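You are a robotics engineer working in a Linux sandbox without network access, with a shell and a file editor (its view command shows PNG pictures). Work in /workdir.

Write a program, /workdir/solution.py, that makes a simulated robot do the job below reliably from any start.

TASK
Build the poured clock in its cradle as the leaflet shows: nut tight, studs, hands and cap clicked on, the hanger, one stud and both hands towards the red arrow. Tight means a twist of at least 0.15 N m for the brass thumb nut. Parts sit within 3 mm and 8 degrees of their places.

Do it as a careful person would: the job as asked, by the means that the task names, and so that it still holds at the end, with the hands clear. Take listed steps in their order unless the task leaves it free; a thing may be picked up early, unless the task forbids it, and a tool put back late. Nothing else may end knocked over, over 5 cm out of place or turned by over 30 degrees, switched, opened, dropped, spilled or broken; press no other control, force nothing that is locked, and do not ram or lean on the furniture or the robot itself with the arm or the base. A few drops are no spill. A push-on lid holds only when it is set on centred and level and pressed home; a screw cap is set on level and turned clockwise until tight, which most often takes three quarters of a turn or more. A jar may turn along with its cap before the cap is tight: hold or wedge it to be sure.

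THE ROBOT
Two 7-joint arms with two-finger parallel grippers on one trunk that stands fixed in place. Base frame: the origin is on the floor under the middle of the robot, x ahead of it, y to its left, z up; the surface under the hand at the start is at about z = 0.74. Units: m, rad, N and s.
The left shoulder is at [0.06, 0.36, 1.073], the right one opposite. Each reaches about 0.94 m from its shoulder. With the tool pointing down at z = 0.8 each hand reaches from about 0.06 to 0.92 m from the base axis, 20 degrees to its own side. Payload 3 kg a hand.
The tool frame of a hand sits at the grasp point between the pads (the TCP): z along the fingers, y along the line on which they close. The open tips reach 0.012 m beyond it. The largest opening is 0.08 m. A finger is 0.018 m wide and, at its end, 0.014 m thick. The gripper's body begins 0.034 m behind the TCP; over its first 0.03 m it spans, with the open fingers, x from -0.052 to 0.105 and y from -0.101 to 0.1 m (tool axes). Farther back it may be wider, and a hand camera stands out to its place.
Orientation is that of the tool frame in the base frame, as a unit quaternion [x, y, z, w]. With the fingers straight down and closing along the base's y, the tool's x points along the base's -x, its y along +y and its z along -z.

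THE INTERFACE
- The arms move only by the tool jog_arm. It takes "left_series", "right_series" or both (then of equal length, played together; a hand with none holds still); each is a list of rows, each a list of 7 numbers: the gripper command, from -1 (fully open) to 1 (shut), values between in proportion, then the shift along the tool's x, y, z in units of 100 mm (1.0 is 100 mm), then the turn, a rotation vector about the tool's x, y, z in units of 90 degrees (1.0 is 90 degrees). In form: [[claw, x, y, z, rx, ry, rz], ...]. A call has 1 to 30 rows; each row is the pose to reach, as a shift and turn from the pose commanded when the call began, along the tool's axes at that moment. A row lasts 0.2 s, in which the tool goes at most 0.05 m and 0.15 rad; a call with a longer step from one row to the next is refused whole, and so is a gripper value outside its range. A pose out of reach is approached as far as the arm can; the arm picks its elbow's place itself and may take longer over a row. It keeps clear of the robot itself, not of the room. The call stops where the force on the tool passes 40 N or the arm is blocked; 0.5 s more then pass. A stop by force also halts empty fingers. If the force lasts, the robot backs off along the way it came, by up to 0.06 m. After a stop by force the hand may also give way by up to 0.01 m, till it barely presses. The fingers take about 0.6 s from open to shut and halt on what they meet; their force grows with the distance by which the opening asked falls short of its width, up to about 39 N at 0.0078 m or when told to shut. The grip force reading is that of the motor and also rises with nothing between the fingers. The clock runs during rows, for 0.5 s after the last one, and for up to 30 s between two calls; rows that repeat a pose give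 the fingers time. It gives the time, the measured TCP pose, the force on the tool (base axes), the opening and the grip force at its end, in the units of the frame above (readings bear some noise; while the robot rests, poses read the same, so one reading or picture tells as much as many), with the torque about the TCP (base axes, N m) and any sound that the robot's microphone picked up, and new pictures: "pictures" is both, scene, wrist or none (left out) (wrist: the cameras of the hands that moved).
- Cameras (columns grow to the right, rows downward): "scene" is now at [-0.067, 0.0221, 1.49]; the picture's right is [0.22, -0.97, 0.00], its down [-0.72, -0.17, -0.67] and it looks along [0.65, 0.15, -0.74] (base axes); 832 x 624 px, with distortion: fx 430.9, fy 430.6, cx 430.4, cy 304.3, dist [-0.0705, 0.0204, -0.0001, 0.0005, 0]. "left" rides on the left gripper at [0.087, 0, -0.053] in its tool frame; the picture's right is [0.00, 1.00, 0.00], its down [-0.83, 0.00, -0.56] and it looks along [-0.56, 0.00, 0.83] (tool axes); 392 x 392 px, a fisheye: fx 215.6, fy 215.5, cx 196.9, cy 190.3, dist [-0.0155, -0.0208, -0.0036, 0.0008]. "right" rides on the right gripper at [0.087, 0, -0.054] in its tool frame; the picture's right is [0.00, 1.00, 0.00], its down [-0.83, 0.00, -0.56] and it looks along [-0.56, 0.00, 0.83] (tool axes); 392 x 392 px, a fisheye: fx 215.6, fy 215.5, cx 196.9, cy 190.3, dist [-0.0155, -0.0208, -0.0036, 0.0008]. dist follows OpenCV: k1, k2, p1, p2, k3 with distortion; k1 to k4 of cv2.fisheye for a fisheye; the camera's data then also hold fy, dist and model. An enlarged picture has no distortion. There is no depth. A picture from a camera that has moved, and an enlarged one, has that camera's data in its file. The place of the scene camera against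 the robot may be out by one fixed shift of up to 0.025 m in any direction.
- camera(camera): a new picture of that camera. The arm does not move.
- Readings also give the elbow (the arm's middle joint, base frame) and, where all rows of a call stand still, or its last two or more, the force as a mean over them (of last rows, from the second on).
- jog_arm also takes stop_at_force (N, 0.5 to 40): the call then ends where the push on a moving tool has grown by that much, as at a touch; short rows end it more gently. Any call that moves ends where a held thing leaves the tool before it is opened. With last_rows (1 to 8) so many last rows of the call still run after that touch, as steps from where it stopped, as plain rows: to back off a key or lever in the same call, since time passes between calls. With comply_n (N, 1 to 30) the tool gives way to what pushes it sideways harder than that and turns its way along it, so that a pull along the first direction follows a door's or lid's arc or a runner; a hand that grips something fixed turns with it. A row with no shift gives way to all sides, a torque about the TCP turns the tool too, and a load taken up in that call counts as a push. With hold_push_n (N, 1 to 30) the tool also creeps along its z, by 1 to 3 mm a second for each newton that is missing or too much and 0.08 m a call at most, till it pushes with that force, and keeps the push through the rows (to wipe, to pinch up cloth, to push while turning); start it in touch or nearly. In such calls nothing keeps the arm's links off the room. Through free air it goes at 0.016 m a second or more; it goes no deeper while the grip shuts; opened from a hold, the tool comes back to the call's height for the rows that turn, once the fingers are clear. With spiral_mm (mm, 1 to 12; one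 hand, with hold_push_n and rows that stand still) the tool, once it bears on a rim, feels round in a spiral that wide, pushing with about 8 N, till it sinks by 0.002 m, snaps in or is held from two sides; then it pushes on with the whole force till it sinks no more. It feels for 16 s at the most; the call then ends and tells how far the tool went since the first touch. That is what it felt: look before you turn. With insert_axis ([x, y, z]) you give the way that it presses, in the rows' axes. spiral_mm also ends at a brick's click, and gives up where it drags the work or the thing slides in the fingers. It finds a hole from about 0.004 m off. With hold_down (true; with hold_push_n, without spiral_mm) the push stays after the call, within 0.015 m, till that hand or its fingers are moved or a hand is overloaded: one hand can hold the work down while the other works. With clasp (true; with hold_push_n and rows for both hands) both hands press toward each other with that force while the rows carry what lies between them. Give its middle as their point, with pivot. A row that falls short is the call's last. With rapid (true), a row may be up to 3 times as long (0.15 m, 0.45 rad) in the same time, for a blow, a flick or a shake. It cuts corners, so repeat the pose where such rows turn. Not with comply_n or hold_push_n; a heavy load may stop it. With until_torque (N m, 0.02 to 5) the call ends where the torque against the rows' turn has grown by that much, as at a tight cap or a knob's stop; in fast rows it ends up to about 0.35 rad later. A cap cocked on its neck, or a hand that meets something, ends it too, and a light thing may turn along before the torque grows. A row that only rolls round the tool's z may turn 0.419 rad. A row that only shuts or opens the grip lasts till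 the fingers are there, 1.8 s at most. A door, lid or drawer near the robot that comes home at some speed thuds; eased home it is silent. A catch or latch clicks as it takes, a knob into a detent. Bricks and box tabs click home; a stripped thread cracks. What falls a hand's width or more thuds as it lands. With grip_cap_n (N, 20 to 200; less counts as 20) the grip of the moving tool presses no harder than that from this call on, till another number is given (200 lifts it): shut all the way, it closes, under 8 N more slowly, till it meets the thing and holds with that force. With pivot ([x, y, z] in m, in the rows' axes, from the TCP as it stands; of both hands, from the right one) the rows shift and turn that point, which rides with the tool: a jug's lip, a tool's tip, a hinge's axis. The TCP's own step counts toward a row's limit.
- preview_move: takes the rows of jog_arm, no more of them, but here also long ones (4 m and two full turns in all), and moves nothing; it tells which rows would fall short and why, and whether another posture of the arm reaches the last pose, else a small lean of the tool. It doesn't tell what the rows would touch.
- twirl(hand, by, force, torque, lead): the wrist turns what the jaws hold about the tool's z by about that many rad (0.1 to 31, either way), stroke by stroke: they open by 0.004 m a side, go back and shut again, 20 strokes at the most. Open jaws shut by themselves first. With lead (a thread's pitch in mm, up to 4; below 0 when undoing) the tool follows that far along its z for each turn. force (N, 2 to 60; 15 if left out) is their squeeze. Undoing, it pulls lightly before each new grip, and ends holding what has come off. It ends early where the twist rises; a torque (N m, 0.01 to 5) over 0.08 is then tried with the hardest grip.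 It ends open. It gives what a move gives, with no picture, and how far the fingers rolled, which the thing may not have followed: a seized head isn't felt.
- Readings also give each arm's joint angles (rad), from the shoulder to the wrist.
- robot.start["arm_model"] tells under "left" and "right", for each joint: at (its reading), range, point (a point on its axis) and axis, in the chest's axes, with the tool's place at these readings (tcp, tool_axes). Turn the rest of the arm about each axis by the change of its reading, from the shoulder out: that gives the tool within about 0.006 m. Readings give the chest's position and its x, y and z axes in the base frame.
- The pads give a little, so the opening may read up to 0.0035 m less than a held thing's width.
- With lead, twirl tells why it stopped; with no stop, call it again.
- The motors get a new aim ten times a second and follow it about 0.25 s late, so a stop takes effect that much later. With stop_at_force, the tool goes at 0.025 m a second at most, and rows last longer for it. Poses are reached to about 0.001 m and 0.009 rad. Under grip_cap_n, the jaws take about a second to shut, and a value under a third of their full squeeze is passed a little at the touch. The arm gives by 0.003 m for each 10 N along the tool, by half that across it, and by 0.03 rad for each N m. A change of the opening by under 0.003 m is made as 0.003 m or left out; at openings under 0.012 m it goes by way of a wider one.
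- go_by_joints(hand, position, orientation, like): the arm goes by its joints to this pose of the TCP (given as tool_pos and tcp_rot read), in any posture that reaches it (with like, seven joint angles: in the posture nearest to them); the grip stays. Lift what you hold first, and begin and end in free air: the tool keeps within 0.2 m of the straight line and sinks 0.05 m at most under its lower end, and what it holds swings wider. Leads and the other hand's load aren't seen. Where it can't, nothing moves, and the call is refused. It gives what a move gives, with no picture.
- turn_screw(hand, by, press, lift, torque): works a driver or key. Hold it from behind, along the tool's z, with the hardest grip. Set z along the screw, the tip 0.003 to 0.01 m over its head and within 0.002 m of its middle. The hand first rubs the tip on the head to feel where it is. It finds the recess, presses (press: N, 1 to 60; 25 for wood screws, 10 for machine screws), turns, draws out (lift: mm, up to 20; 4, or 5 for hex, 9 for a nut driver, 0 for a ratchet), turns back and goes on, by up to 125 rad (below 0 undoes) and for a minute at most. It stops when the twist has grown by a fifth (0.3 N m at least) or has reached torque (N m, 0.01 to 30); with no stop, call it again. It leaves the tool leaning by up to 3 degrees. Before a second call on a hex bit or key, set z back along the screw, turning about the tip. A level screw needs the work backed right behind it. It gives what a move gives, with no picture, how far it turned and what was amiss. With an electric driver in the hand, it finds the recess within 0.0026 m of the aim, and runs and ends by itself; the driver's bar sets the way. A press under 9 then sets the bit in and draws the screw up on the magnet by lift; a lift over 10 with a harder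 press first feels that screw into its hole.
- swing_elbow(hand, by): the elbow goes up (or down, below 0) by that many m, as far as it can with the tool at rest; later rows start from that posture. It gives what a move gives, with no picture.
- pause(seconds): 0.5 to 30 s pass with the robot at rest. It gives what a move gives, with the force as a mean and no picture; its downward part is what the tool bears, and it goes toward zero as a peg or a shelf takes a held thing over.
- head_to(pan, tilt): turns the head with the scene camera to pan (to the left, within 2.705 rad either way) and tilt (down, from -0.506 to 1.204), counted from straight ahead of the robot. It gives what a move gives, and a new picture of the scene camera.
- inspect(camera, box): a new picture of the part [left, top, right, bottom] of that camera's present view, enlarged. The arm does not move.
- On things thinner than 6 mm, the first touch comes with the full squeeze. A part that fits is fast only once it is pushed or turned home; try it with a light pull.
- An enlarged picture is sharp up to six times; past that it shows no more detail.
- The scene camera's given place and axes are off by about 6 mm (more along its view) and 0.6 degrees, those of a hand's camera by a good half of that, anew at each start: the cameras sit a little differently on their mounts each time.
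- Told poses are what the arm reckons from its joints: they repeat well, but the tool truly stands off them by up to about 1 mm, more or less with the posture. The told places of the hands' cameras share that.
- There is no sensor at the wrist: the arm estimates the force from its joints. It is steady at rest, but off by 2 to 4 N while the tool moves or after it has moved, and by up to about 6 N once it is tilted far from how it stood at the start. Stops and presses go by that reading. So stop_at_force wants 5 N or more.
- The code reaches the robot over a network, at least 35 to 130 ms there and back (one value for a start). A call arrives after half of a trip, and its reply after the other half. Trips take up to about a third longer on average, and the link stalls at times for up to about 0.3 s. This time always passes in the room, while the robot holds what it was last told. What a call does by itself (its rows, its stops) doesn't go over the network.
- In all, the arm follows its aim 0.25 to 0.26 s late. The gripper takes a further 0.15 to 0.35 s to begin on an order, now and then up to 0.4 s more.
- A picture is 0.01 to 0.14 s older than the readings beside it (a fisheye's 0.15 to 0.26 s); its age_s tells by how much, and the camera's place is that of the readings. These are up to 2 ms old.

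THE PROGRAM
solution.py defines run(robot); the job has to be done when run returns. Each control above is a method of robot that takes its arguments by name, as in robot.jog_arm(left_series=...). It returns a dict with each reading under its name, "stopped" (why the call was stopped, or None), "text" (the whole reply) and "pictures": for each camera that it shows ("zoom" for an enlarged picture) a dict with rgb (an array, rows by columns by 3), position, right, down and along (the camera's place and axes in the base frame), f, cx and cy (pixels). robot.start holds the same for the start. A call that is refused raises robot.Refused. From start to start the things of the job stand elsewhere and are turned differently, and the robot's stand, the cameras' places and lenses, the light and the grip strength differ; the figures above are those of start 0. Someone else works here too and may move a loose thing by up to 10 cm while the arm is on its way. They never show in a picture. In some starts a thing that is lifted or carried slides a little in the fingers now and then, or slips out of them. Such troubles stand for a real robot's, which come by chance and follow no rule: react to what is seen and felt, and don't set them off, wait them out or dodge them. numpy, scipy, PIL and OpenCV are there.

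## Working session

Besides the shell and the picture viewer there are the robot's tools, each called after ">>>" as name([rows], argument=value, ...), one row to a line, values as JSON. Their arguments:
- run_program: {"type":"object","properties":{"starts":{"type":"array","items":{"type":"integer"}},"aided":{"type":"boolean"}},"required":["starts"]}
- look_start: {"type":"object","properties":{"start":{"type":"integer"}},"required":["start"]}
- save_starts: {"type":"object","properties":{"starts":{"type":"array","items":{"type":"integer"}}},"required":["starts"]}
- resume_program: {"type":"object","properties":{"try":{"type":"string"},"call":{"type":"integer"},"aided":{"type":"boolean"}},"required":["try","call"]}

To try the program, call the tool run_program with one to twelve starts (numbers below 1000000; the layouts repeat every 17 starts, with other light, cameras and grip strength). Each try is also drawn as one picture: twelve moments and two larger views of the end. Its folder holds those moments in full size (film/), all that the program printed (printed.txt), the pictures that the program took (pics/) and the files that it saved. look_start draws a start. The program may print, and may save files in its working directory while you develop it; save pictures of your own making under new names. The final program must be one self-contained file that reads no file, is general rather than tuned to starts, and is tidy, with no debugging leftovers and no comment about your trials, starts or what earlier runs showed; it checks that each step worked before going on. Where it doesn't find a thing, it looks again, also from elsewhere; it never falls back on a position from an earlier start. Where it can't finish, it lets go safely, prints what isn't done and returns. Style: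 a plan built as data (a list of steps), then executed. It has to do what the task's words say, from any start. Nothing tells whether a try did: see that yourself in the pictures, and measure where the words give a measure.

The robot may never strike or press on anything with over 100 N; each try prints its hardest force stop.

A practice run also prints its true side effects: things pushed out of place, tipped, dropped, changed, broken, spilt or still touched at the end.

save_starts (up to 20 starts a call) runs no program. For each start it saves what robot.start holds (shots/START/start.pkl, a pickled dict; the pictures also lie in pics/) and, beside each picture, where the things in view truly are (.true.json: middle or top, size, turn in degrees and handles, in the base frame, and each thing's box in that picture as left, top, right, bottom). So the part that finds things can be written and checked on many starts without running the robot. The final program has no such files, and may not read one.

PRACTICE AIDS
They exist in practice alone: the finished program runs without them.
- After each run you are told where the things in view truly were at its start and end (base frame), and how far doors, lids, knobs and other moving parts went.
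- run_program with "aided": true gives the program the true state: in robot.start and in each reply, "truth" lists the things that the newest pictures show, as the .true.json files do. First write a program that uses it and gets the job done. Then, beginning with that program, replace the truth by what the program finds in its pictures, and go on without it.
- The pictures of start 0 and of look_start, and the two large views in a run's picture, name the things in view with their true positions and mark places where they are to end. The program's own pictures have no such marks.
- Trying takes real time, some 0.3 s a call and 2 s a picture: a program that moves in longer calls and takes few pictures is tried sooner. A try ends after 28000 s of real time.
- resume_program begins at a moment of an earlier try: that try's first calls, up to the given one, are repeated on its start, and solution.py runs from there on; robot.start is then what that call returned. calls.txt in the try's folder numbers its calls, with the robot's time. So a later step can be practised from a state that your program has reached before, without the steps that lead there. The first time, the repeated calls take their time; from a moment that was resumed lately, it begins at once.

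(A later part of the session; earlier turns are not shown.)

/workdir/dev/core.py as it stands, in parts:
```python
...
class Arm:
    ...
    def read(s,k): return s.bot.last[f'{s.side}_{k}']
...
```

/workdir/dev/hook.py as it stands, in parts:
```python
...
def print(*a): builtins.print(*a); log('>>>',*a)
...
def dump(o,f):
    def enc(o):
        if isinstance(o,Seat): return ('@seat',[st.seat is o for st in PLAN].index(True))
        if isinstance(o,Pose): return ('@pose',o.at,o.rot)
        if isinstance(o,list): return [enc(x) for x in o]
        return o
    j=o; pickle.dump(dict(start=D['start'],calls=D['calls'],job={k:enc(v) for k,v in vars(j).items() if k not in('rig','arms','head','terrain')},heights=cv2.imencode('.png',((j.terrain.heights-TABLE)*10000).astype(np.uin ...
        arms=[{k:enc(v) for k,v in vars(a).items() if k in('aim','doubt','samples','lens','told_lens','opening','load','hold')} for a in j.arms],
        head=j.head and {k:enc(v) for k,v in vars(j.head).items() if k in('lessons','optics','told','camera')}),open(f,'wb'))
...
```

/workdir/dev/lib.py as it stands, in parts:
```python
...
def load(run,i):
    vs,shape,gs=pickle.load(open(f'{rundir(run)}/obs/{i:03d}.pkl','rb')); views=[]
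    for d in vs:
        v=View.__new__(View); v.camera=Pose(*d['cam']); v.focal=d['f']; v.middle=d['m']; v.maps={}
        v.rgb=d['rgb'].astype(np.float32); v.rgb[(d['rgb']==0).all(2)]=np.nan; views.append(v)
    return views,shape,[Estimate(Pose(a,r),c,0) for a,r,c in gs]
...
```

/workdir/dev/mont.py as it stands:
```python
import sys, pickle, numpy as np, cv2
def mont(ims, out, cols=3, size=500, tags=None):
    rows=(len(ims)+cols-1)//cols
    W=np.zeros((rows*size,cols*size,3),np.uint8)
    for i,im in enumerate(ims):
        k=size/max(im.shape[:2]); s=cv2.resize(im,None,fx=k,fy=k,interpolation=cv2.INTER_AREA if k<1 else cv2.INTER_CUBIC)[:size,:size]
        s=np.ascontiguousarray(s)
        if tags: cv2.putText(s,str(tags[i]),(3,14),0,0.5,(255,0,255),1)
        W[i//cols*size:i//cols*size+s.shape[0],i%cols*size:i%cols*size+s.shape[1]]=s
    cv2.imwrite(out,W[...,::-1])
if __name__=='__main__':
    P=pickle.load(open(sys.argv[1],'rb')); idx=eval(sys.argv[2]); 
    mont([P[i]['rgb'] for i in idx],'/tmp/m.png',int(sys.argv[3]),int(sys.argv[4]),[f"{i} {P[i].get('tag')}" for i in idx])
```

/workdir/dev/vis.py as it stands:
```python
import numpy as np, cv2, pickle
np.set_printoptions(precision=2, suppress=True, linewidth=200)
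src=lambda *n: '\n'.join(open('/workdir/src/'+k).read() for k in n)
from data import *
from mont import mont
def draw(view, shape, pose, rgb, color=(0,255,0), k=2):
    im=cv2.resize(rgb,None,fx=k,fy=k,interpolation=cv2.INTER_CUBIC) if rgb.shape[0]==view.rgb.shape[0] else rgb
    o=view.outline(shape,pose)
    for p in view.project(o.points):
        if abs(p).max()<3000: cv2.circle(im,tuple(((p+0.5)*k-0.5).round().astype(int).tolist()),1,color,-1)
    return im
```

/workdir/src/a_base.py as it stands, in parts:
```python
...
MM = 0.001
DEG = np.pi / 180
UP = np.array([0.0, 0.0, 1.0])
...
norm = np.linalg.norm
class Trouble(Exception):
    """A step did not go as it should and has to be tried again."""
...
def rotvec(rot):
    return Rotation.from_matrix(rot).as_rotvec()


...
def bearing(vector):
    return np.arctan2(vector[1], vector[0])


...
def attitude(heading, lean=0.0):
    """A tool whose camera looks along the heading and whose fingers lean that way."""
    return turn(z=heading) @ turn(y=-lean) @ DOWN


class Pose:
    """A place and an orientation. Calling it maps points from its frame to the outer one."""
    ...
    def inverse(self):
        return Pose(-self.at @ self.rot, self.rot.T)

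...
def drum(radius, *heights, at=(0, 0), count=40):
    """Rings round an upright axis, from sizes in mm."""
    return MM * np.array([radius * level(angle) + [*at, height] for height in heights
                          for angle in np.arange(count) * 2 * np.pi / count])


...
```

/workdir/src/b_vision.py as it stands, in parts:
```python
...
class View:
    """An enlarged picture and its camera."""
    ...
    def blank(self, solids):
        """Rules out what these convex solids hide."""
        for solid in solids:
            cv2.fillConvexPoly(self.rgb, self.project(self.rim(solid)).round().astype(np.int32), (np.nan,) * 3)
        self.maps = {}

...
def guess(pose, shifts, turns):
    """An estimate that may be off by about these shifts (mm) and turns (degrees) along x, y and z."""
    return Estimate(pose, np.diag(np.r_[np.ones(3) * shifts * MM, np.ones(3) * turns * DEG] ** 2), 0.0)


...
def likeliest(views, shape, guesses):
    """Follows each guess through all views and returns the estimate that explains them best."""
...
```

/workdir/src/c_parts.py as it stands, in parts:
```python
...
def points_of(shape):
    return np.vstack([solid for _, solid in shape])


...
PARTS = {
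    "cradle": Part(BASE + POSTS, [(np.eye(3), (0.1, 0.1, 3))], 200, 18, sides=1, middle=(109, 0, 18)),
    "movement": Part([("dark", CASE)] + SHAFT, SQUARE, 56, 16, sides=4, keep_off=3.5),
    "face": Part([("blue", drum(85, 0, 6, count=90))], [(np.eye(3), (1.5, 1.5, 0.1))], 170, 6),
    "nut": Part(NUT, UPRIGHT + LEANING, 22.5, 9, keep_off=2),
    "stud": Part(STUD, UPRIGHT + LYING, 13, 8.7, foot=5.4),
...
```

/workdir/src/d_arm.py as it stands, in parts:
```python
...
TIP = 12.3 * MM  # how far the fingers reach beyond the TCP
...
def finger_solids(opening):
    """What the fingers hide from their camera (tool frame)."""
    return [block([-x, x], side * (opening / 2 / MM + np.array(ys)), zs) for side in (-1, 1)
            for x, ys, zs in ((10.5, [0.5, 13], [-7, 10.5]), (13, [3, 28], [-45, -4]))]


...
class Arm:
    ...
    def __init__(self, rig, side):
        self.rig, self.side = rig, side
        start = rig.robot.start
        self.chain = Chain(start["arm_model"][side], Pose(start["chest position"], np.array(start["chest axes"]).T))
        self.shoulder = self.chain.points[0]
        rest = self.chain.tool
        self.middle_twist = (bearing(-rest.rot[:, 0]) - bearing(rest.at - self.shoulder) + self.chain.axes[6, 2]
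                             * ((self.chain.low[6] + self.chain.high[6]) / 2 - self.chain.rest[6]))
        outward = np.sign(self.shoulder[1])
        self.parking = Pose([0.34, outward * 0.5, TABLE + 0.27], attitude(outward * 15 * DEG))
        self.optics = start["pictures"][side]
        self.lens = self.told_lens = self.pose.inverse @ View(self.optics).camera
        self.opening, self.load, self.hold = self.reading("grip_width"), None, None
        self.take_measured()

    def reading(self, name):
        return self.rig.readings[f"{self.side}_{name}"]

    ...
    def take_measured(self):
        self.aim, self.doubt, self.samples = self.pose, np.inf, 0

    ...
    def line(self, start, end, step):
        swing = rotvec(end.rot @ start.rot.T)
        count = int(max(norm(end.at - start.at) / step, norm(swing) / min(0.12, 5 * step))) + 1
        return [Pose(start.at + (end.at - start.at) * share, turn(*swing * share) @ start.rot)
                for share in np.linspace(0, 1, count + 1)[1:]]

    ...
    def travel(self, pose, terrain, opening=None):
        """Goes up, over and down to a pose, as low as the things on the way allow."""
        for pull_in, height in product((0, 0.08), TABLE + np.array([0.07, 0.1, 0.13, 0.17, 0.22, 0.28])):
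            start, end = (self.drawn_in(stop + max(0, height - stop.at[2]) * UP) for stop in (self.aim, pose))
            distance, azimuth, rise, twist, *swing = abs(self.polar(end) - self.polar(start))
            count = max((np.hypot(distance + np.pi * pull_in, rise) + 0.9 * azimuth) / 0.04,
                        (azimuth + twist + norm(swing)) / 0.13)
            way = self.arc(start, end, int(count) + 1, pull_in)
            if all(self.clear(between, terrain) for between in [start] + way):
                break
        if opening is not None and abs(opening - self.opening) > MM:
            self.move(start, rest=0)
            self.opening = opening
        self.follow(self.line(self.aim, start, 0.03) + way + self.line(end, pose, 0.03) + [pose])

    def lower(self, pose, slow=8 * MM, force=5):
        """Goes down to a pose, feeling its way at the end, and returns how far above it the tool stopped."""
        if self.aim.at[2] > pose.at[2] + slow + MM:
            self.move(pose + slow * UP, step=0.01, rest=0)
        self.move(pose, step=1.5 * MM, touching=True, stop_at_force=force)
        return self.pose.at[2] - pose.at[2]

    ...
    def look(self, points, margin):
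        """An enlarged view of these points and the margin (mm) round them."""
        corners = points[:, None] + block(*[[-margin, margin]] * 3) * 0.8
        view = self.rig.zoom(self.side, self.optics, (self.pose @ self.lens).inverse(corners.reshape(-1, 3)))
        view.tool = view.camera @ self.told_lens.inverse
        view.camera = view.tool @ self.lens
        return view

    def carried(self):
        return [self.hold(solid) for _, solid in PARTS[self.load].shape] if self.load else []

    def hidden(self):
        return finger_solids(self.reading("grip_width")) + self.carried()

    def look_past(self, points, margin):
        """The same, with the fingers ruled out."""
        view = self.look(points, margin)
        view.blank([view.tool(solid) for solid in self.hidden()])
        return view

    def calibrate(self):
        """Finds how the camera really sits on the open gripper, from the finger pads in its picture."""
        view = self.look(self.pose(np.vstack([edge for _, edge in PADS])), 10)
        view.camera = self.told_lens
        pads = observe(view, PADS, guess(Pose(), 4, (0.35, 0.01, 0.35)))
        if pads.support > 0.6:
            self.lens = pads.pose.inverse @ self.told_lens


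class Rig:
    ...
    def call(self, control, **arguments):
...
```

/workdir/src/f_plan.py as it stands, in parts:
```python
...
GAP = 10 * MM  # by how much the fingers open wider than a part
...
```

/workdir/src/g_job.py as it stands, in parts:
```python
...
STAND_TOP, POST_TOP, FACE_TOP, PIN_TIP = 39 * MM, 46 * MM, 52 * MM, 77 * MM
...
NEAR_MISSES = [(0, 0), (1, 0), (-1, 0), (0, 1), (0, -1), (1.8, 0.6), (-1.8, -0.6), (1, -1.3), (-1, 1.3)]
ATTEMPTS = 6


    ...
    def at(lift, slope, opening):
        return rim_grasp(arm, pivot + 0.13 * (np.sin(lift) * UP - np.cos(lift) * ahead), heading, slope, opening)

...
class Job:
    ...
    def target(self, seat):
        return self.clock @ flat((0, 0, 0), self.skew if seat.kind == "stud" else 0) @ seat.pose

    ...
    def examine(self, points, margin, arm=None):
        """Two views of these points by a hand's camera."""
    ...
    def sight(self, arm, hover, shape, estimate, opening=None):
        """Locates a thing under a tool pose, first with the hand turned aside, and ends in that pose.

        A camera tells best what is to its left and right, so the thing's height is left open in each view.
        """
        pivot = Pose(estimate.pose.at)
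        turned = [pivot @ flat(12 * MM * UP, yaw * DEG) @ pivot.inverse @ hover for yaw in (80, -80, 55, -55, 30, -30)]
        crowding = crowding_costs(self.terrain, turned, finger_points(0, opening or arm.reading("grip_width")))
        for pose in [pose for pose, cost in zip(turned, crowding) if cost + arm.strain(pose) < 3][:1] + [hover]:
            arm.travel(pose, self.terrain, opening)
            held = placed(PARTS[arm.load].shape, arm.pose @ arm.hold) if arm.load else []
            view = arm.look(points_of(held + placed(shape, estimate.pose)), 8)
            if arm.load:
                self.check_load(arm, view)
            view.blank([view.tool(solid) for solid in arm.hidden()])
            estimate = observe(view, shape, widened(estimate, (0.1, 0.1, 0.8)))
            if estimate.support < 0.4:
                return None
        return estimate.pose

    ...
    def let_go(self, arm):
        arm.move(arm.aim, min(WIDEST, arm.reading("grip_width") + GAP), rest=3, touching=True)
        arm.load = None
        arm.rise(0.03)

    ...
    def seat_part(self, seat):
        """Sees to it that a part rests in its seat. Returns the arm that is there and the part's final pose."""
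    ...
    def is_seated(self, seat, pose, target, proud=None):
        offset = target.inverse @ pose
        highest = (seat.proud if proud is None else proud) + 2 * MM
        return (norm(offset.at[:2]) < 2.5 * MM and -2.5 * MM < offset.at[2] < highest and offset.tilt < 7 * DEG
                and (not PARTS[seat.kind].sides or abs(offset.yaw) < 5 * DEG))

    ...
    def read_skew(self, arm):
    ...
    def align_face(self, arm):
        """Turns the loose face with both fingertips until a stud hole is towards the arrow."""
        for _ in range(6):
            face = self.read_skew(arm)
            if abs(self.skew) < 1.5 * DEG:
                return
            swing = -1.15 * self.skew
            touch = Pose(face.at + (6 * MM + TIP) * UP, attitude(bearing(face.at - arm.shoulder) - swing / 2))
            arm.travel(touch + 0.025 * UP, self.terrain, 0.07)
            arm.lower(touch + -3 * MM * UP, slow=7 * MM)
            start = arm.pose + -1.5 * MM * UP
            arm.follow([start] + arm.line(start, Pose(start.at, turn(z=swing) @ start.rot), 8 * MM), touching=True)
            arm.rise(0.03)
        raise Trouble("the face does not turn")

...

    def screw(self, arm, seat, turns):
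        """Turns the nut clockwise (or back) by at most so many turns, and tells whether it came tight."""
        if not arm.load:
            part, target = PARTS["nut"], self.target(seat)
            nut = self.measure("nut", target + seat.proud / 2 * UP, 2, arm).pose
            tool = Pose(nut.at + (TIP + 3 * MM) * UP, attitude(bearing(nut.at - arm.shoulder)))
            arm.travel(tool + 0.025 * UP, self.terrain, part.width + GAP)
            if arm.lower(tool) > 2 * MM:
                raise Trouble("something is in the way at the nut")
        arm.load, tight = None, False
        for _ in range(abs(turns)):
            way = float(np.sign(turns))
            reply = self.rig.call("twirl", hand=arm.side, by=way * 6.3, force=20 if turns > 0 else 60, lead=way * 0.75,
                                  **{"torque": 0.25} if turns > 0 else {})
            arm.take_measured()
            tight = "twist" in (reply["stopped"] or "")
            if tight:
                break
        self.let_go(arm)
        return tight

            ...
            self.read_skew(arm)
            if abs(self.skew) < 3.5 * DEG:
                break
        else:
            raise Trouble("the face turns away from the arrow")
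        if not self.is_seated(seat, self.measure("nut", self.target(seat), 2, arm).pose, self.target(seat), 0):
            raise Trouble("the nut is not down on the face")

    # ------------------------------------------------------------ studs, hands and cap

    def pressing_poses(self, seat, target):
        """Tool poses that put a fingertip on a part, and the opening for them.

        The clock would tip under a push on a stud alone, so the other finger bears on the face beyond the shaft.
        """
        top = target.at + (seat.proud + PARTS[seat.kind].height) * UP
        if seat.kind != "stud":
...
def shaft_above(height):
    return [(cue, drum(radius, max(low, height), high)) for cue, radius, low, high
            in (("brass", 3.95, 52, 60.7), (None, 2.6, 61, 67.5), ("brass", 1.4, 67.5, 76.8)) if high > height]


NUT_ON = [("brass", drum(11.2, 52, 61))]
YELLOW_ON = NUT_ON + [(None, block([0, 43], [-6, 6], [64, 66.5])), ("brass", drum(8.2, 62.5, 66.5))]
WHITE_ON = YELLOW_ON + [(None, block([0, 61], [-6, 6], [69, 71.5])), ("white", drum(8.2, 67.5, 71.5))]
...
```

>>> resume_program(try="030_start4", call=169, aided=true)

```text
start 4: the program ran to its end; ended at 624 s after 35 calls; force stops 0; side effects: ck nut is still touched; picture: runs/032_start4/film.png
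truly, at the start (base frame, m): clock cradle middle [0.694, 0.036, 0.763], turned 104.0 degrees; black clock movement middle [0.513, 0.298, 0.773], turned 48.0 degrees; poured clock face middle [0.676, 0.331, 0.782], turned -97.0 degrees; brass thumb nut middle [0.397, -0.166, 0.744], turned -25.0 degrees; brass hour stud middle [0.739, -0.278, 0.756], turned 111.0 degrees; brass hour stud middle [0.671, -0.357, 0.756], turned -138.0 degrees; brass hour stud middle [0.824, -0.305, 0.756], turned 127.0 degrees; brass hour stud middle [0.711, -0.239, 0.756], turned 102.0 degrees; short yellow hand middle [0.64, -0.185, 0.759], turned -90.0 degrees; long white hand middle [0.649, -0.245, 0.759], turned -90.0 degrees; red centre cap middle [0.686, -0.169, 0.753], turned -86.0 degrees; clock face board middle [0.627, 0.337, 0.759], turned -97.0 degrees; clock leaflet middle [0.947, 0.043, 0.873], turned -90.0 degrees; clock hand board middle [0.678, -0.25, 0.749], turned -90.0 degrees
truly, at the end (base frame, m): clock cradle middle [0.694, 0.036, 0.763], turned 104.0 degrees; black clock movement middle [0.7, 0.038, 0.794], turned 102.0 degrees; poured clock face middle [0.709, 0.04, 0.789], turned -80.0 degrees; brass thumb nut middle [0.709, 0.04, 0.796], turned 10.0 degrees; brass hour stud middle [0.739, -0.278, 0.756], turned 111.0 degrees; brass hour stud middle [0.671, -0.357, 0.756], turned -138.0 degrees; brass hour stud middle [0.824, -0.305, 0.756], turned 127.0 degrees; brass hour stud middle [0.711, -0.239, 0.756], turned 102.0 degrees; short yellow hand middle [0.64, -0.185, 0.759], turned -90.0 degrees; long white hand middle [0.649, -0.245, 0.759], turned -90.0 degrees; red centre cap middle [0.686, -0.169, 0.753], turned -86.0 degrees; clock leaflet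 middle [0.947, 0.043, 0.873], turned -90.0 degrees; clock hand board middle [0.678, -0.25, 0.749], turned -90.0 degrees; clock face board middle [0.627, 0.337, 0.759], turned -97.0 degrees
```

```bash
cd /workdir; cat runs/032_start4/log.txt | cut -c1-250
```

```text
79 483s  l [708.2  40.1 805.1] hd 150 ln -0 rl 0 F[-0.  1.  0.] w35.1  
80 506s  l [708.3  40.3 806.1] hd 156 ln -1 rl 0 F[-1.  0.  0.] w35.3   rolled 2.007 M[-0.05, -0.14, 0.01]
{'force': 20, 'torque': 0.2} ['time: 506.2', 'fingers rolled: 2.007', 'strokes: 3']
      [('cradle', [0.694, 0.036, 0.763], 104.0), ('k face', [0.709, 0.04, 0.789], -80.0), ('mb nut', [0.709, 0.04, 0.796], 29.0)]
82 507s  l [708.2  40.1 804.8] hd 156 ln -1 rl 0 F[-0. -1.  2.] w35.3  
83 531s  l [708.4  40.8 805.1] hd 163 ln -0 rl -0 F[0. 2. 1.] w34.9   rolled 2.007 M[-0.06, -0.07, -0.09]
{'force': 20, 'torque': 0.25} ['time: 531.2', 'fingers rolled: 2.007', 'strokes: 3']
      [('cradle', [0.694, 0.036, 0.763], 104.0), ('k face', [0.709, 0.04, 0.789], -80.0), ('mb nut', [0.709, 0.04, 0.796], 29.0)]
85 532s  l [708.4  40.8 805.1] hd 163 ln -0 rl -0 F[0. 2. 1.] w34.9  
86 545s  l [708.3  40.3 805. ] hd 152 ln -0 rl -0 F[-0.  2.  0.] w34.6 the twist at the wrist rose to the torque asked for  rolled 0.035 M[-0.15, -0.04, -0.12]
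{'force': 60, 'torque': 0.25} ['time: 545.2', 'fingers rolled: 0.035', 'strokes: 2', 'stopped: the twist at the wrist rose to the torque asked for']
      [('cradle', [0.694, 0.036, 0.763], 104.0), ('k face', [0.709, 0.04, 0.789], -77.0), ('mb nut', [0.709, 0.04, 0.796], 19.0)]
88 546s  l [708.3  40.3 805. ] hd 152 ln -0 rl -0 F[-1.  2.  0.] w34.6  
89 565s  l [708.4  40.3 805.3] hd 145 ln -0 rl -0 F[ 1. -0. -1.] w34.6 the twist at the wrist rose to the torque asked for  rolled 0.035 M[0.02, -0.02, 0.02]
{'force': 60, 'torque': 0.2} ['time: 565.4', 'fingers rolled: 0.035', 'strokes: 2', 'stopped: the twist at the wrist rose to the torque asked for']
      [('cradle', [0.694, 0.036, 0.763], 104.0), ('k face', [0.709, 0.04, 0.789], -77.0), ('mb nut', [0.709, 0.04, 0.796], 13.0)]
91 566s  l [708.4  40.4 805.3] hd 145 ln -0 rl -0 F[ 1. -0. -1.] w34.6  
92 601s  l [708.1  39.6 804.2] hd -128 ln 0 rl -0 F[-1. -0.  1.] w34.6 it turns too hard, or the strokes slip, at about 0.49 N m  rolled 0.559 M[0.09, -0.2, -0.08]
{'force': 20} ['time: 601.4', 'fingers rolled: 0.559', 'strokes: 4', 'stopped: it turns too hard, or the strokes slip, at about 0.49 N m']
      [('cradle', [0.694, 0.036, 0.763], 104.0), ('k face', [0.709, 0.04, 0.789], -77.0), ('mb nut', [0.709, 0.04, 0.796], 14.0)]
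94 605s  l [708.4  39.4 805.3] hd -41 ln 0 rl -0 F[-0. -0. -0.] w34.6  
95 606s  r [ 339.5 -500.3 1009.8] hd -15 ln 0 rl 0 F[ 1.  1. -0.] w79.9  
free [0.13, -0.04, -0.05] 0.1
96 607s grip l [708.5  39.7 805.5] hd -41 ln 0 rl -0 F[ 0. -0.  0.] w21.8  
97 609s  l [708.6  39.9 805.5] hd -44 ln 0 rl -0 F[-1.  2. -0.] w21.8  
   M [-0.12, -0.21, 0.07] 47.2 0.2
98 610s  l [708.7  39.9 805.5] hd -46 ln 0 rl -0 F[0. 0. 0.] w22.0  
   M [0.01, 0.01, 0.3] 47.3 0.74
99 611s  l [708.7  39.9 805.5] hd -49 ln 0 rl -0 F[0. 0. 0.] w22.0  
   M [0.02, -0.08, 0.17] 47.2 0.47
100 612s  l [708.5  40.3 805.4] hd -51 ln 0 rl 0 F[1. 4. 1.] w22.0  
   M [-0.03, -0.02, 0.16] 46.6 0.67
      [('cradle', [0.694, 0.036, 0.763], 104.0), ('k face', [0.709, 0.04, 0.789], -80.0), ('mb nut', [0.709, 0.04, 0.796], 11.0)]
102 613s  l [708.8  39.8 805.4] hd -54 ln 0 rl -0 F[ 1.  4. -1.] w21.8  
   M [0.06, -0.08, 0.08] 47.0 0.35
103 614s  l [708.4  40.1 805.4] hd -56 ln 0 rl -0 F[ 2.  2. -2.] w21.8  
   M [-0.02, 0.0, 0.08] 47.2 0.44
104 616s  l [708.7  39.9 805.4] hd -59 ln 0 rl -0 F[-1.  0. -2.] w21.4  
   M [-0.02, -0.23, 0.05] 47.8 0.27
105 617s  l [708.7  39.9 805.4] hd -61 ln 0 rl -0 F[-1.  0. -1.] w21.4  
   M [-0.01, -0.12, 0.17] 47.2 0.25
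      [('cradle', [0.694, 0.036, 0.763], 104.0), ('k face', [0.709, 0.04, 0.789], -80.0), ('mb nut', [0.709, 0.04, 0.796], 11.0)]
107 618s  l [708.7  39.9 805.4] hd -64 ln 0 rl -0 F[-1.  1. -1.] w21.4  
   M [-0.08, -0.12, 0.18] 47.1 0.55
108 619s  l [708.7  39.8 805.4] hd -66 ln 0 rl -0 F[ 1.  0. -0.] w21.4  
   M [0.03, 0.06, 0.27] 47.2 0.83
109 620s  l [708.7  39.8 805.4] hd -68 ln 0 rl -0 F[-0. -1. -1.] w21.4  
   M [0.13, -0.04, 0.26] 47.4 1.01
110 621s  l [708.8  39.6 805.5] hd -71 ln 0 rl -0 F[-3. -0.  1.] w21.6  
   M [0.0, -0.19, 0.33] 47.2 0.87
      [('cradle', [0.694, 0.036, 0.763], 104.0), ('k face', [0.709, 0.04, 0.789], -80.0), ('mb nut', [0.709, 0.04, 0.796], 10.0)]
112 623s  l [708.8  39.5 805.6] hd -73 ln 0 rl -0 F[-1.  1. -1.] w21.8  
   M [-0.13, -0.12, 0.31] 46.6 0.76
113 624s  l [708.7  39.8 805.6] hd -76 ln 0 rl -0 F[-1.  2. -0.] w22.0  
   M [-0.04, 0.01, 0.23] 47.1 0.55
```

```bash
cd /workdir; grep -v "obs" runs/030_start4/log.txt | sed -n 17,34p | cut -c1-130; grep -A2 "^[0-9]* [0-9]*s  l" runs/031_start4/log.txt | grep -v "s  r \[\|^--" | sed -n 17,34p | cut -c1-110; cat start0/pics/000_left.json
```

```text
91 484s let_go l [708.2  40.1 806.9] hd 150 ln -0 rl 0 F[-1.  1. -1.] w45.2  
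92 485s rise<let_go l [708.1  40.4 836.3] hd 150 ln -0 rl 0 F[1. 1. 0.] w45.2  
93 487s travel l [709.3  39.1 832.3] hd 178 ln -0 rl -0 F[-2.  1.  0.] w45.2  
      tool [708.1  36.4 832.6] hd 178 ln -0 rl -0 joints [0.056, 0.93, 0.539, 1.407, -0.529, 0.958, -2.457]
95 489s  r [ 339.3 -500.5 1009.6] hd -15 ln 0 rl 0 F[-0.  0. -1.] w79.9  
      tool [708.2  36.4 832.7] hd 178 ln -0 rl 0 joints [0.056, 0.93, 0.539, 1.407, -0.529, 0.958, -2.457]
97 492s travel l [709.3  38.7 831.7] hd -127 ln -0 rl 0 F[-1.  1.  0.] w45.2  
      tool [709.5  36.  831.9] hd -127 ln -0 rl 0 joints [0.164, 0.881, 0.384, 1.428, -0.374, 0.902, -1.566]
99 494s  r [ 339.3 -500.4 1009.6] hd -15 ln 0 rl 0 F[ 0. -0. -0.] w79.9  
      tool [709.6  36.1 832.1] hd -127 ln -0 rl 0 joints [0.164, 0.88, 0.384, 1.428, -0.374, 0.902, -1.567]
101 497s travel l [709.   39.  832.4] hd -72 ln 0 rl -0 F[-2.  0.  1.] w45.2  
      tool [710.5  37.6 832.6] hd -72 ln -0 rl -0 joints [0.286, 0.85, 0.223, 1.433, -0.216, 0.883, -0.689]
103 498s  r [ 339.3 -500.4 1009.6] hd -15 ln 0 rl 0 F[0. 0. 0.] w79.9  
      tool [710.4  37.7 832.7] hd -72 ln -0 rl -0 joints [0.284, 0.85, 0.223, 1.433, -0.216, 0.883, -0.689]
105 502s travel l [708.8  39.1 832.1] hd -17 ln -0 rl -0 F[-0.  1. -0.] w45.2  
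      tool [709.8  38.9 832.2] hd -17 ln -0 rl -0 joints [0.41, 0.834, 0.061, 1.44, -0.058, 0.867, 0.188]
107 503s  r [ 339.3 -500.4 1009.6] hd -15 ln 0 rl 0 F[-0.  0.  0.] w79.9  
      tool [709.9  38.9 832.3] hd -17 ln -0 rl -0 joints [0.41, 0.834, 0.061, 1.44, -0.058, 0.867, 0.188]
99 506s meas r [ 339.3 -500.4 1009.6] hd -15 ln 0 rl 0 F[-0. -0.  0.] w79.9  
@ step hd -26 cmd [ 0.8  1.6 40. ] told [ 1.   0.8 40.6] cam [1.3 0.5] told-cam [-0.4  0.3] drot [-0.06  0.13 
101 507s  l [710.4  42.2 832.2] hd -26 ln 0 rl -0 F[-1.  1.  0.] w45.2  
102 508s meas r [ 339.3 -500.4 1009.6] hd -15 ln 0 rl 0 F[-0. -0.  0.] w79.9  
@ step hd -26 cmd [ 0.9  1.9 40. ] told [ 2.   1.7 40.7] cam [2.4 1.5] told-cam [-0.4  0.3] drot [-0.06  0.11 
104 509s  l [710.4  42.2 832.2] hd -26 ln 0 rl -0 F[-0.  1.  0.] w45.2  
105 510s meas r [ 339.3 -500.4 1009.6] hd -15 ln 0 rl 0 F[-0.  0.  0.] w79.9  
@ step hd -26 cmd [ 1.1  2.2 40. ] told [ 2.   1.7 40.7] cam [2.4 1.5] told-cam [-0.4  0.3] drot [-0.06  0.11 
107 511s  l [709.5  39.8 832.1] hd -26 ln 0 rl -0 F[-0.  2.  0.] w45.2  
108 512s meas r [ 339.3 -500.4 1009.6] hd -15 ln 0 rl 0 F[-0. -0.  0.] w79.9  
@ roll hd -26 cmd [ 0.  0. 40.] told [ 0.9 -0.2 40.7] cam [ 1.4 -0.5] told-cam [-0.5  0.3] drot [-0.05  0.11 -
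110 514s  l [709.4  39.3 831.9] hd -66 ln 0 rl 0 F[-1.  1.  1.] w45.2  
111 516s meas r [ 339.3 -500.4 1009.6] hd -15 ln 0 rl 0 F[-1. -0.  0.] w79.9  
@ roll hd -66 cmd [ 0.  0. 40.] told [ 1.2 -1.7 40.5] cam [ 0.8 -1. ] told-cam [ 0.4 -0.7] drot [ 0.06 -0.04  
113 518s  l [709.4  39.6 832.4] hd -106 ln -0 rl -0 F[-1.  2.  0.] w45.2  
114 519s meas r [ 339.3 -500.4 1009.6] hd -15 ln 0 rl 0 F[-1.  0.  0.] w79.9  
@ roll hd -106 cmd [ 0.  0. 40.] told [ 1.  -2.5 41.2] cam [ 0.3 -0.7] told-cam [ 0.7 -1.8] drot [-0.12  0.18 
116 521s  l [709.5  39.9 831.4] hd -146 ln -0 rl 0 F[-1.  1. -1.] w45.2  
{"position": [0.4553, 0.2743, 1.0423], "right": [-0.0023, 1.0, -0.0008], "down": [0.8262, 0.0024, 0.5633], "along": [0.5633, 0.0006, -0.8262], "f": 215.6, "cx": 196.9, "cy": 190.3, "fy": 215.5, "dist": [-0.0155, -0.0208, -0.0036, 0.0008], "model": "fisheye", "age_s": 0.233}
```

```bash
cd /workdir; cat > /tmp/t.py <<'E'
exec(open('/workdir/dev/lib.py').read())
s=pickle.load(open('/workdir/runs/028_start4/state3.pkl','rb'))
for a in s['arms']:
    for k in ('told_lens','lens'): print(k,a[k][1]*1000,(a[k][2]).round(4).tolist())
nom=np.array([[0,1,0],[-0.8262,0,-0.5633],[-0.5633,0,0.8262]]).T
for d in sorted(glob.glob('/workdir/shots/*'),key=lambda p:int(p.split('/')[-1]))[:17]:
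    st=pickle.load(open(d+'/start.pkl','rb')); out=[]
    for side in ('left','right'):
        pose=Pose(st[side+'_tool_pos'],Rotation.from_quat(st[side+'_tcp_rot']).as_matrix())
        l=pose.inverse@View(st['pictures'][side]).camera; out.append(f"{(l.at*1000).round(1)} {(rotvec(l.rot@nom.T)/DEG).round(2)}")
    print(d.split('/')[-1],*out)
E
python3 /tmp/t.py; cat dev/cal.py | head -40
```

```text
told_lens [ 87.21  -1.4  -53.23] [[0.0012, -0.8269, -0.5624], [1.0, 0.0019, -0.0006], [0.0016, -0.5624, 0.8269]]
lens [ 85.67  -0.94 -54.77] [[0.0006, -0.8269, -0.5624], [1.0, 0.0009, -0.0002], [0.0007, -0.5624, 0.8269]]
told_lens [ 85.8  -0.1 -53.2] [[0.0003, -0.8276, -0.5613], [1.0, 0.0009, -0.0008], [0.0011, -0.5613, 0.8276]]
lens [ 82.72   2.94 -53.1 ] [[0.0005, -0.8276, -0.5613], [1.0, 0.0011, -0.0007], [0.0011, -0.5613, 0.8276]]
0 [ 86.7  -1.5 -53. ] [0.05 0.11 0.1 ] [ 85.7   0.1 -53. ] [0.01 0.14 0.04]
1 [ 85.8   1.2 -53.1] [0.07 0.09 0.14] [ 87.3   0.8 -53.1] [0.07 0.09 0.07]
2 [ 86.2   1.3 -53.2] [ 0.02  0.05 -0.07] [ 87.5   0.2 -53.2] [ 0.01 -0.   -0.05]
3 [ 86.7  -0.9 -53.5] [0.01 0.08 0.02] [ 85.9  -0.1 -53.2] [ 0.05  0.03 -0.06]
4 [ 87.2  -1.4 -53.2] [ 0.09  0.07 -0.07] [ 85.8  -0.1 -53.2] [ 0.06  0.14 -0.02]
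5 [ 85.3  -0.2 -53.3] [-0.07  0.11 -0.04] [ 86.2   0.9 -52.9] [-0.09  0.11  0.03]
6 [ 87.3   0.4 -53.2] [-0.05 -0.03  0.02] [ 87.2  -0.5 -53. ] [-0.06 -0.02  0.05]
7 [ 85.5   0.9 -53.4] [ 0.03  0.1  -0.02] [ 87.    0.5 -53.2] [ 0.07  0.12 -0.  ]
8 [ 87.4   0.5 -53.4] [-0.04  0.11  0.11] [ 87.   -0.7 -53.3] [-0.01  0.08  0.01]
9 [ 85.6  -1.1 -53.2] [-0.02  0.02 -0.11] [ 86.    0.7 -53.3] [-0.01  0.04 -0.1 ]
10 [ 87.4   1.  -53.5] [-0.    0.08  0.17] [ 86.8  -0.7 -53.2] [0.02 0.08 0.07]
11 [ 86.2  -1.3 -53.1] [ 0.09  0.06 -0.07] [ 85.7   0.4 -53.1] [ 0.07  0.09 -0.02]
12 [ 85.8   0.1 -53.5] [0.08 0.11 0.08] [ 86.9   0.8 -53. ] [0.07 0.08 0.12]
13 [ 87.4   0.6 -53.2] [-0.    0.07  0.03] [ 87.2  -0.5 -53.5] [-0.02  0.   -0.01]
14 [ 87.6  -0.1 -53.7] [0.11 0.02 0.03] [ 86.3  -0.5 -53.3] [0.07 0.01 0.03]
15 [ 87.7  -0.3 -53.1] [0.   0.18 0.04] [ 86.5  -1.  -53.1] [ 0.03  0.18 -0.  ]
16 [ 85.6   0.6 -53.4] [0.   0.13 0.11] [ 86.8   0.8 -53.4] [0.03 0.09 0.03]
from vis import *
exec(src("a_base.py","b_vision.py","c_parts.py"))
def mounts(r):
    st=pickle.load(open(r+'/start.pkl','rb')); out={}
    for side in ('left','right'):
        tool=Pose(st[side+'_tool_pos'],Rotation.from_quat(st[side+'_tcp_rot']).as_matrix())
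        c=st['pictures'][side]; out[side]=tool.inverse@View(c).camera
    return out
def pads(d=(0,0,0)):
    edges=[[(8.3,41.5,9.05),(8.3,46.5,9.05)],[(8.7,48.75,8),(8.7,48.9,-4.5)],[(7.5,48,-6),(-7.5,47.85,-6)],[(-8.6,46,-5.93),(-8.6,42,-5.93)]]
    return [('dark',MM*((np.array(e)+d)*[1,s,1])[::s]) for e in edges for s in (1,-1)]
def views(r,d=(1.0,0,0.3)):
    P=load(r); M=mounts(r); C={}
    for k,side in ((0,'left'),(2,'right')):
        v=View(P[k]); v.camera=M[side]; S=pads(d)
        f=observe(v,S,guess(Pose(),4,(0.35,0.01,0.35))); C[side]=f.pose.inverse
        assert f.support>0.65,f.support; SUP.append(f.support)
    for p in P[4:]:
        v=p['view']=View(p)
        if p['cam']!='scene':
            p['tool']=tool=v.camera@M[p['cam']].inverse; v.camera=tool@C[p['cam']]@M[p['cam']]
    return P
def ortho(v,rgb,pose,xs,ys,res):
    X,Y=np.meshgrid(np.arange(*xs,res),np.arange(*ys,res)); pts=pose(np.dstack([X,Y,0*X])*MM)
    return cv2.remap(rgb,v.project(pts).astype(np.float32),None,cv2.INTER_CUBIC)

SUP=[]
```

```bash
cd /workdir; python3 - <<'E'
p='src/d_arm.py'; s=open(p).read()
s=s.replace("self.lens = self.told_lens = self.pose.inverse","self.lens = self.pose.inverse")
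s=s.replace('''        view.tool = view.camera @ self.told_lens.inverse
        view.camera = view.tool @ self.lens
        return view
''','''        view.camera = self.pose @ self.lens
        return view
''')
s=s.replace('''    def hidden(self):
        return finger_solids(self.reading("grip_width")) + self.carried()
''','''    def hidden(self):
        return [self.pose(solid) for solid in finger_solids(self.reading("grip_width")) + self.carried()]
''')
s=s.replace("view.blank([view.tool(solid) for solid in self.hidden()])","view.blank(self.hidden())")
s=s.replace("view.camera = self.told_lens\n","view.camera = self.lens\n").replace("pads.pose.inverse @ self.told_lens","pads.pose.inverse @ self.lens")
s=s.replace("self.line(end, pose, 0.03) + [pose])","self.line(end, pose, 0.03) + [pose] * 3)")
open(p,'w').write(s)
p='src/g_job.py'; s=open(p).read()
s=s.replace("view.blank([view.tool(solid) for solid in arm.hidden()])","view.blank(arm.hidden())")
s=s.replace("norm(offset.at[:2]) < 2.5 * MM and","norm(offset.at[:2]) < 4.5 * MM and")
s=s.replace("swing = -1.15 * self.skew","swing = 1.5 * (PLAY - self.skew)").replace("if abs(self.skew) < 1.5 * DEG:","if abs(self.skew - PLAY) < 1.5 * DEG:")
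s=s.replace("ATTEMPTS = 6\n","PLAY = 1.5 * DEG  # the movement turns this far in its nest when the nut is tightened\nATTEMPTS = 6\n")
old=s[s.index("    def screw("):s.index("    # ------------------------------------------------------------ studs")]
new='''    def locate_nut(self, arm):
        """The pose of the nut on the shaft, by its top: its side mirrors the face."""
        shape = NUT_TOP + shaft_above(66)
        first = guess(self.clock + 2 * MM * UP, (2, 2, 2), 0.05)
        found = likeliest(self.examine(first.pose(points_of(shape)), 12, arm), shape, [first])
        if found.support < 0.5:
            raise Trouble("the nut is not on the shaft")
        return found.pose + FACE_TOP * UP

    def screw(self, arm, torques, way=1):
        """Gives the nut a turn, clockwise or back, for each of the torques. Tells whether it came tight twice."""
        if arm.load:
            middle = arm.pose(arm.hold.at)
        else:
            middle = self.locate_nut(arm).at
            tool = Pose(middle + (TIP + 0.025) * UP, attitude(bearing(middle - arm.shoulder)))
            arm.travel(tool, self.terrain, PARTS["nut"].width + GAP)
        stops = 0
        for torque in torques:
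            if not arm.load:
                place = Pose([*middle[:2], self.clock.at[2] + FACE_TOP + TIP + 2 * MM], attitude(arm.aim.yaw + np.pi))
                if arm.lower(place) > 2 * MM:
                    raise Trouble("something is in the way at the nut")
            grip = {"force": 60, "torque": torque} if torque else {"force": 20 if way > 0 else 60}
            reply = self.rig.call("twirl", hand=arm.side, by=way * 6.3, lead=way * 0.75, **grip)
            arm.take_measured()
            arm.load, arm.opening = None, arm.reading("grip_width")
            stops = stops + 1 if reply["stopped"] and (not stops or reply["fingers rolled"] < 1) else 0
            if stops == 2:
                break
        self.let_go(arm)
        return stops == 2

    def fit_nut(self, seat):
        """Runs the nut most of the way down, sets the face straight, and tightens the nut."""
        arm, _ = self.seat_part(seat)
        self.screw(arm, [None] * 4) if arm.load else self.screw(arm, [None], -1)
        self.align_face(arm)
        if not self.screw(arm, [0.25] * 7 + [0.2] * 3):
            raise Trouble("the nut does not come tight")
        if self.locate_nut(arm).at[2] > self.target(seat).at[2] + 2 * MM:
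            raise Trouble("the nut is not down on the face")
        self.read_skew(arm)
        if abs(self.skew) > 4 * DEG:
            raise Trouble("the face has turned away from the arrow")

'''
s=s.replace(old,new)
s=s.replace('''NUT_ON = [("brass", drum(11.2, 52, 61))]
''','''NUT_TOP = [("brass", drum(11.1, 61))]
NUT_ON = NUT_TOP
''')
open(p,'w').write(s)
p='dev/hook.py'; s=open(p).read()
s=s.replace("'lens','told_lens',","'lens',")
open(p,'w').write(s)
E
grep -n "view.tool\|told_lens" src/*; dev/mk 99 2 027_start4 3
```

```text
=== step 3 at call 78 real 142s: nut tight, a stud hole to the arrow
```

>>> resume_program(try="027_start4", call=78, aided=true)

```text
start 4: the program ran to its end; ended at 1000 s after 350 calls; force stops 0; side effects: none; picture: runs/033_start4/film.png
truly, at the start (base frame, m): clock cradle middle [0.694, 0.036, 0.763], turned 104.0 degrees; black clock movement middle [0.513, 0.298, 0.773], turned 48.0 degrees; poured clock face middle [0.676, 0.331, 0.782], turned -97.0 degrees; brass thumb nut middle [0.397, -0.166, 0.744], turned -25.0 degrees; brass hour stud middle [0.739, -0.278, 0.756], turned 111.0 degrees; brass hour stud middle [0.671, -0.357, 0.756], turned -138.0 degrees; brass hour stud middle [0.824, -0.305, 0.756], turned 127.0 degrees; brass hour stud middle [0.711, -0.239, 0.756], turned 102.0 degrees; short yellow hand middle [0.64, -0.185, 0.759], turned -90.0 degrees; long white hand middle [0.649, -0.245, 0.759], turned -90.0 degrees; red centre cap middle [0.686, -0.169, 0.753], turned -86.0 degrees; clock face board middle [0.627, 0.337, 0.759], turned -97.0 degrees; clock leaflet middle [0.947, 0.043, 0.873], turned -90.0 degrees; clock hand board middle [0.678, -0.25, 0.749],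 turned -90.0 degrees
truly, at the end (base frame, m): clock cradle middle [0.694, 0.036, 0.763], turned 104.0 degrees; black clock movement middle [0.701, 0.038, 0.794], turned 104.0 degrees; poured clock face middle [0.709, 0.039, 0.789], turned -75.0 degrees; brass thumb nut middle [0.709, 0.04, 0.796], turned 17.0 degrees; brass hour stud middle [0.447, 0.004, 0.746], turned 120.0 degrees; brass hour stud middle [0.691, 0.108, 0.794], turned -73.0 degrees; brass hour stud middle [0.824, -0.305, 0.756], turned 127.0 degrees; brass hour stud middle [0.641, 0.021, 0.794], turned 117.0 degrees; short yellow hand middle [0.64, -0.185, 0.759], turned -90.0 degrees; long white hand middle [0.649, -0.245, 0.759], turned -90.0 degrees; red centre cap middle [0.686, -0.169, 0.753], turned -86.0 degrees; clock face board middle [0.627, 0.337, 0.759], turned -97.0 degrees
stud clicked in at 3 o'clock: the stud has shifted in the fingers
stud clicked in at 6 o'clock: the stud has shifted in the fingers
stud clicked in at 6 o'clock: the stud does not come within reach of its place
Not done: stud clicked in at 6 o'clock; stud clicked in at 9 o'clock; yellow hand clicked on, to the arrow; white hand clicked on, to the arrow; cap clicked on
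```

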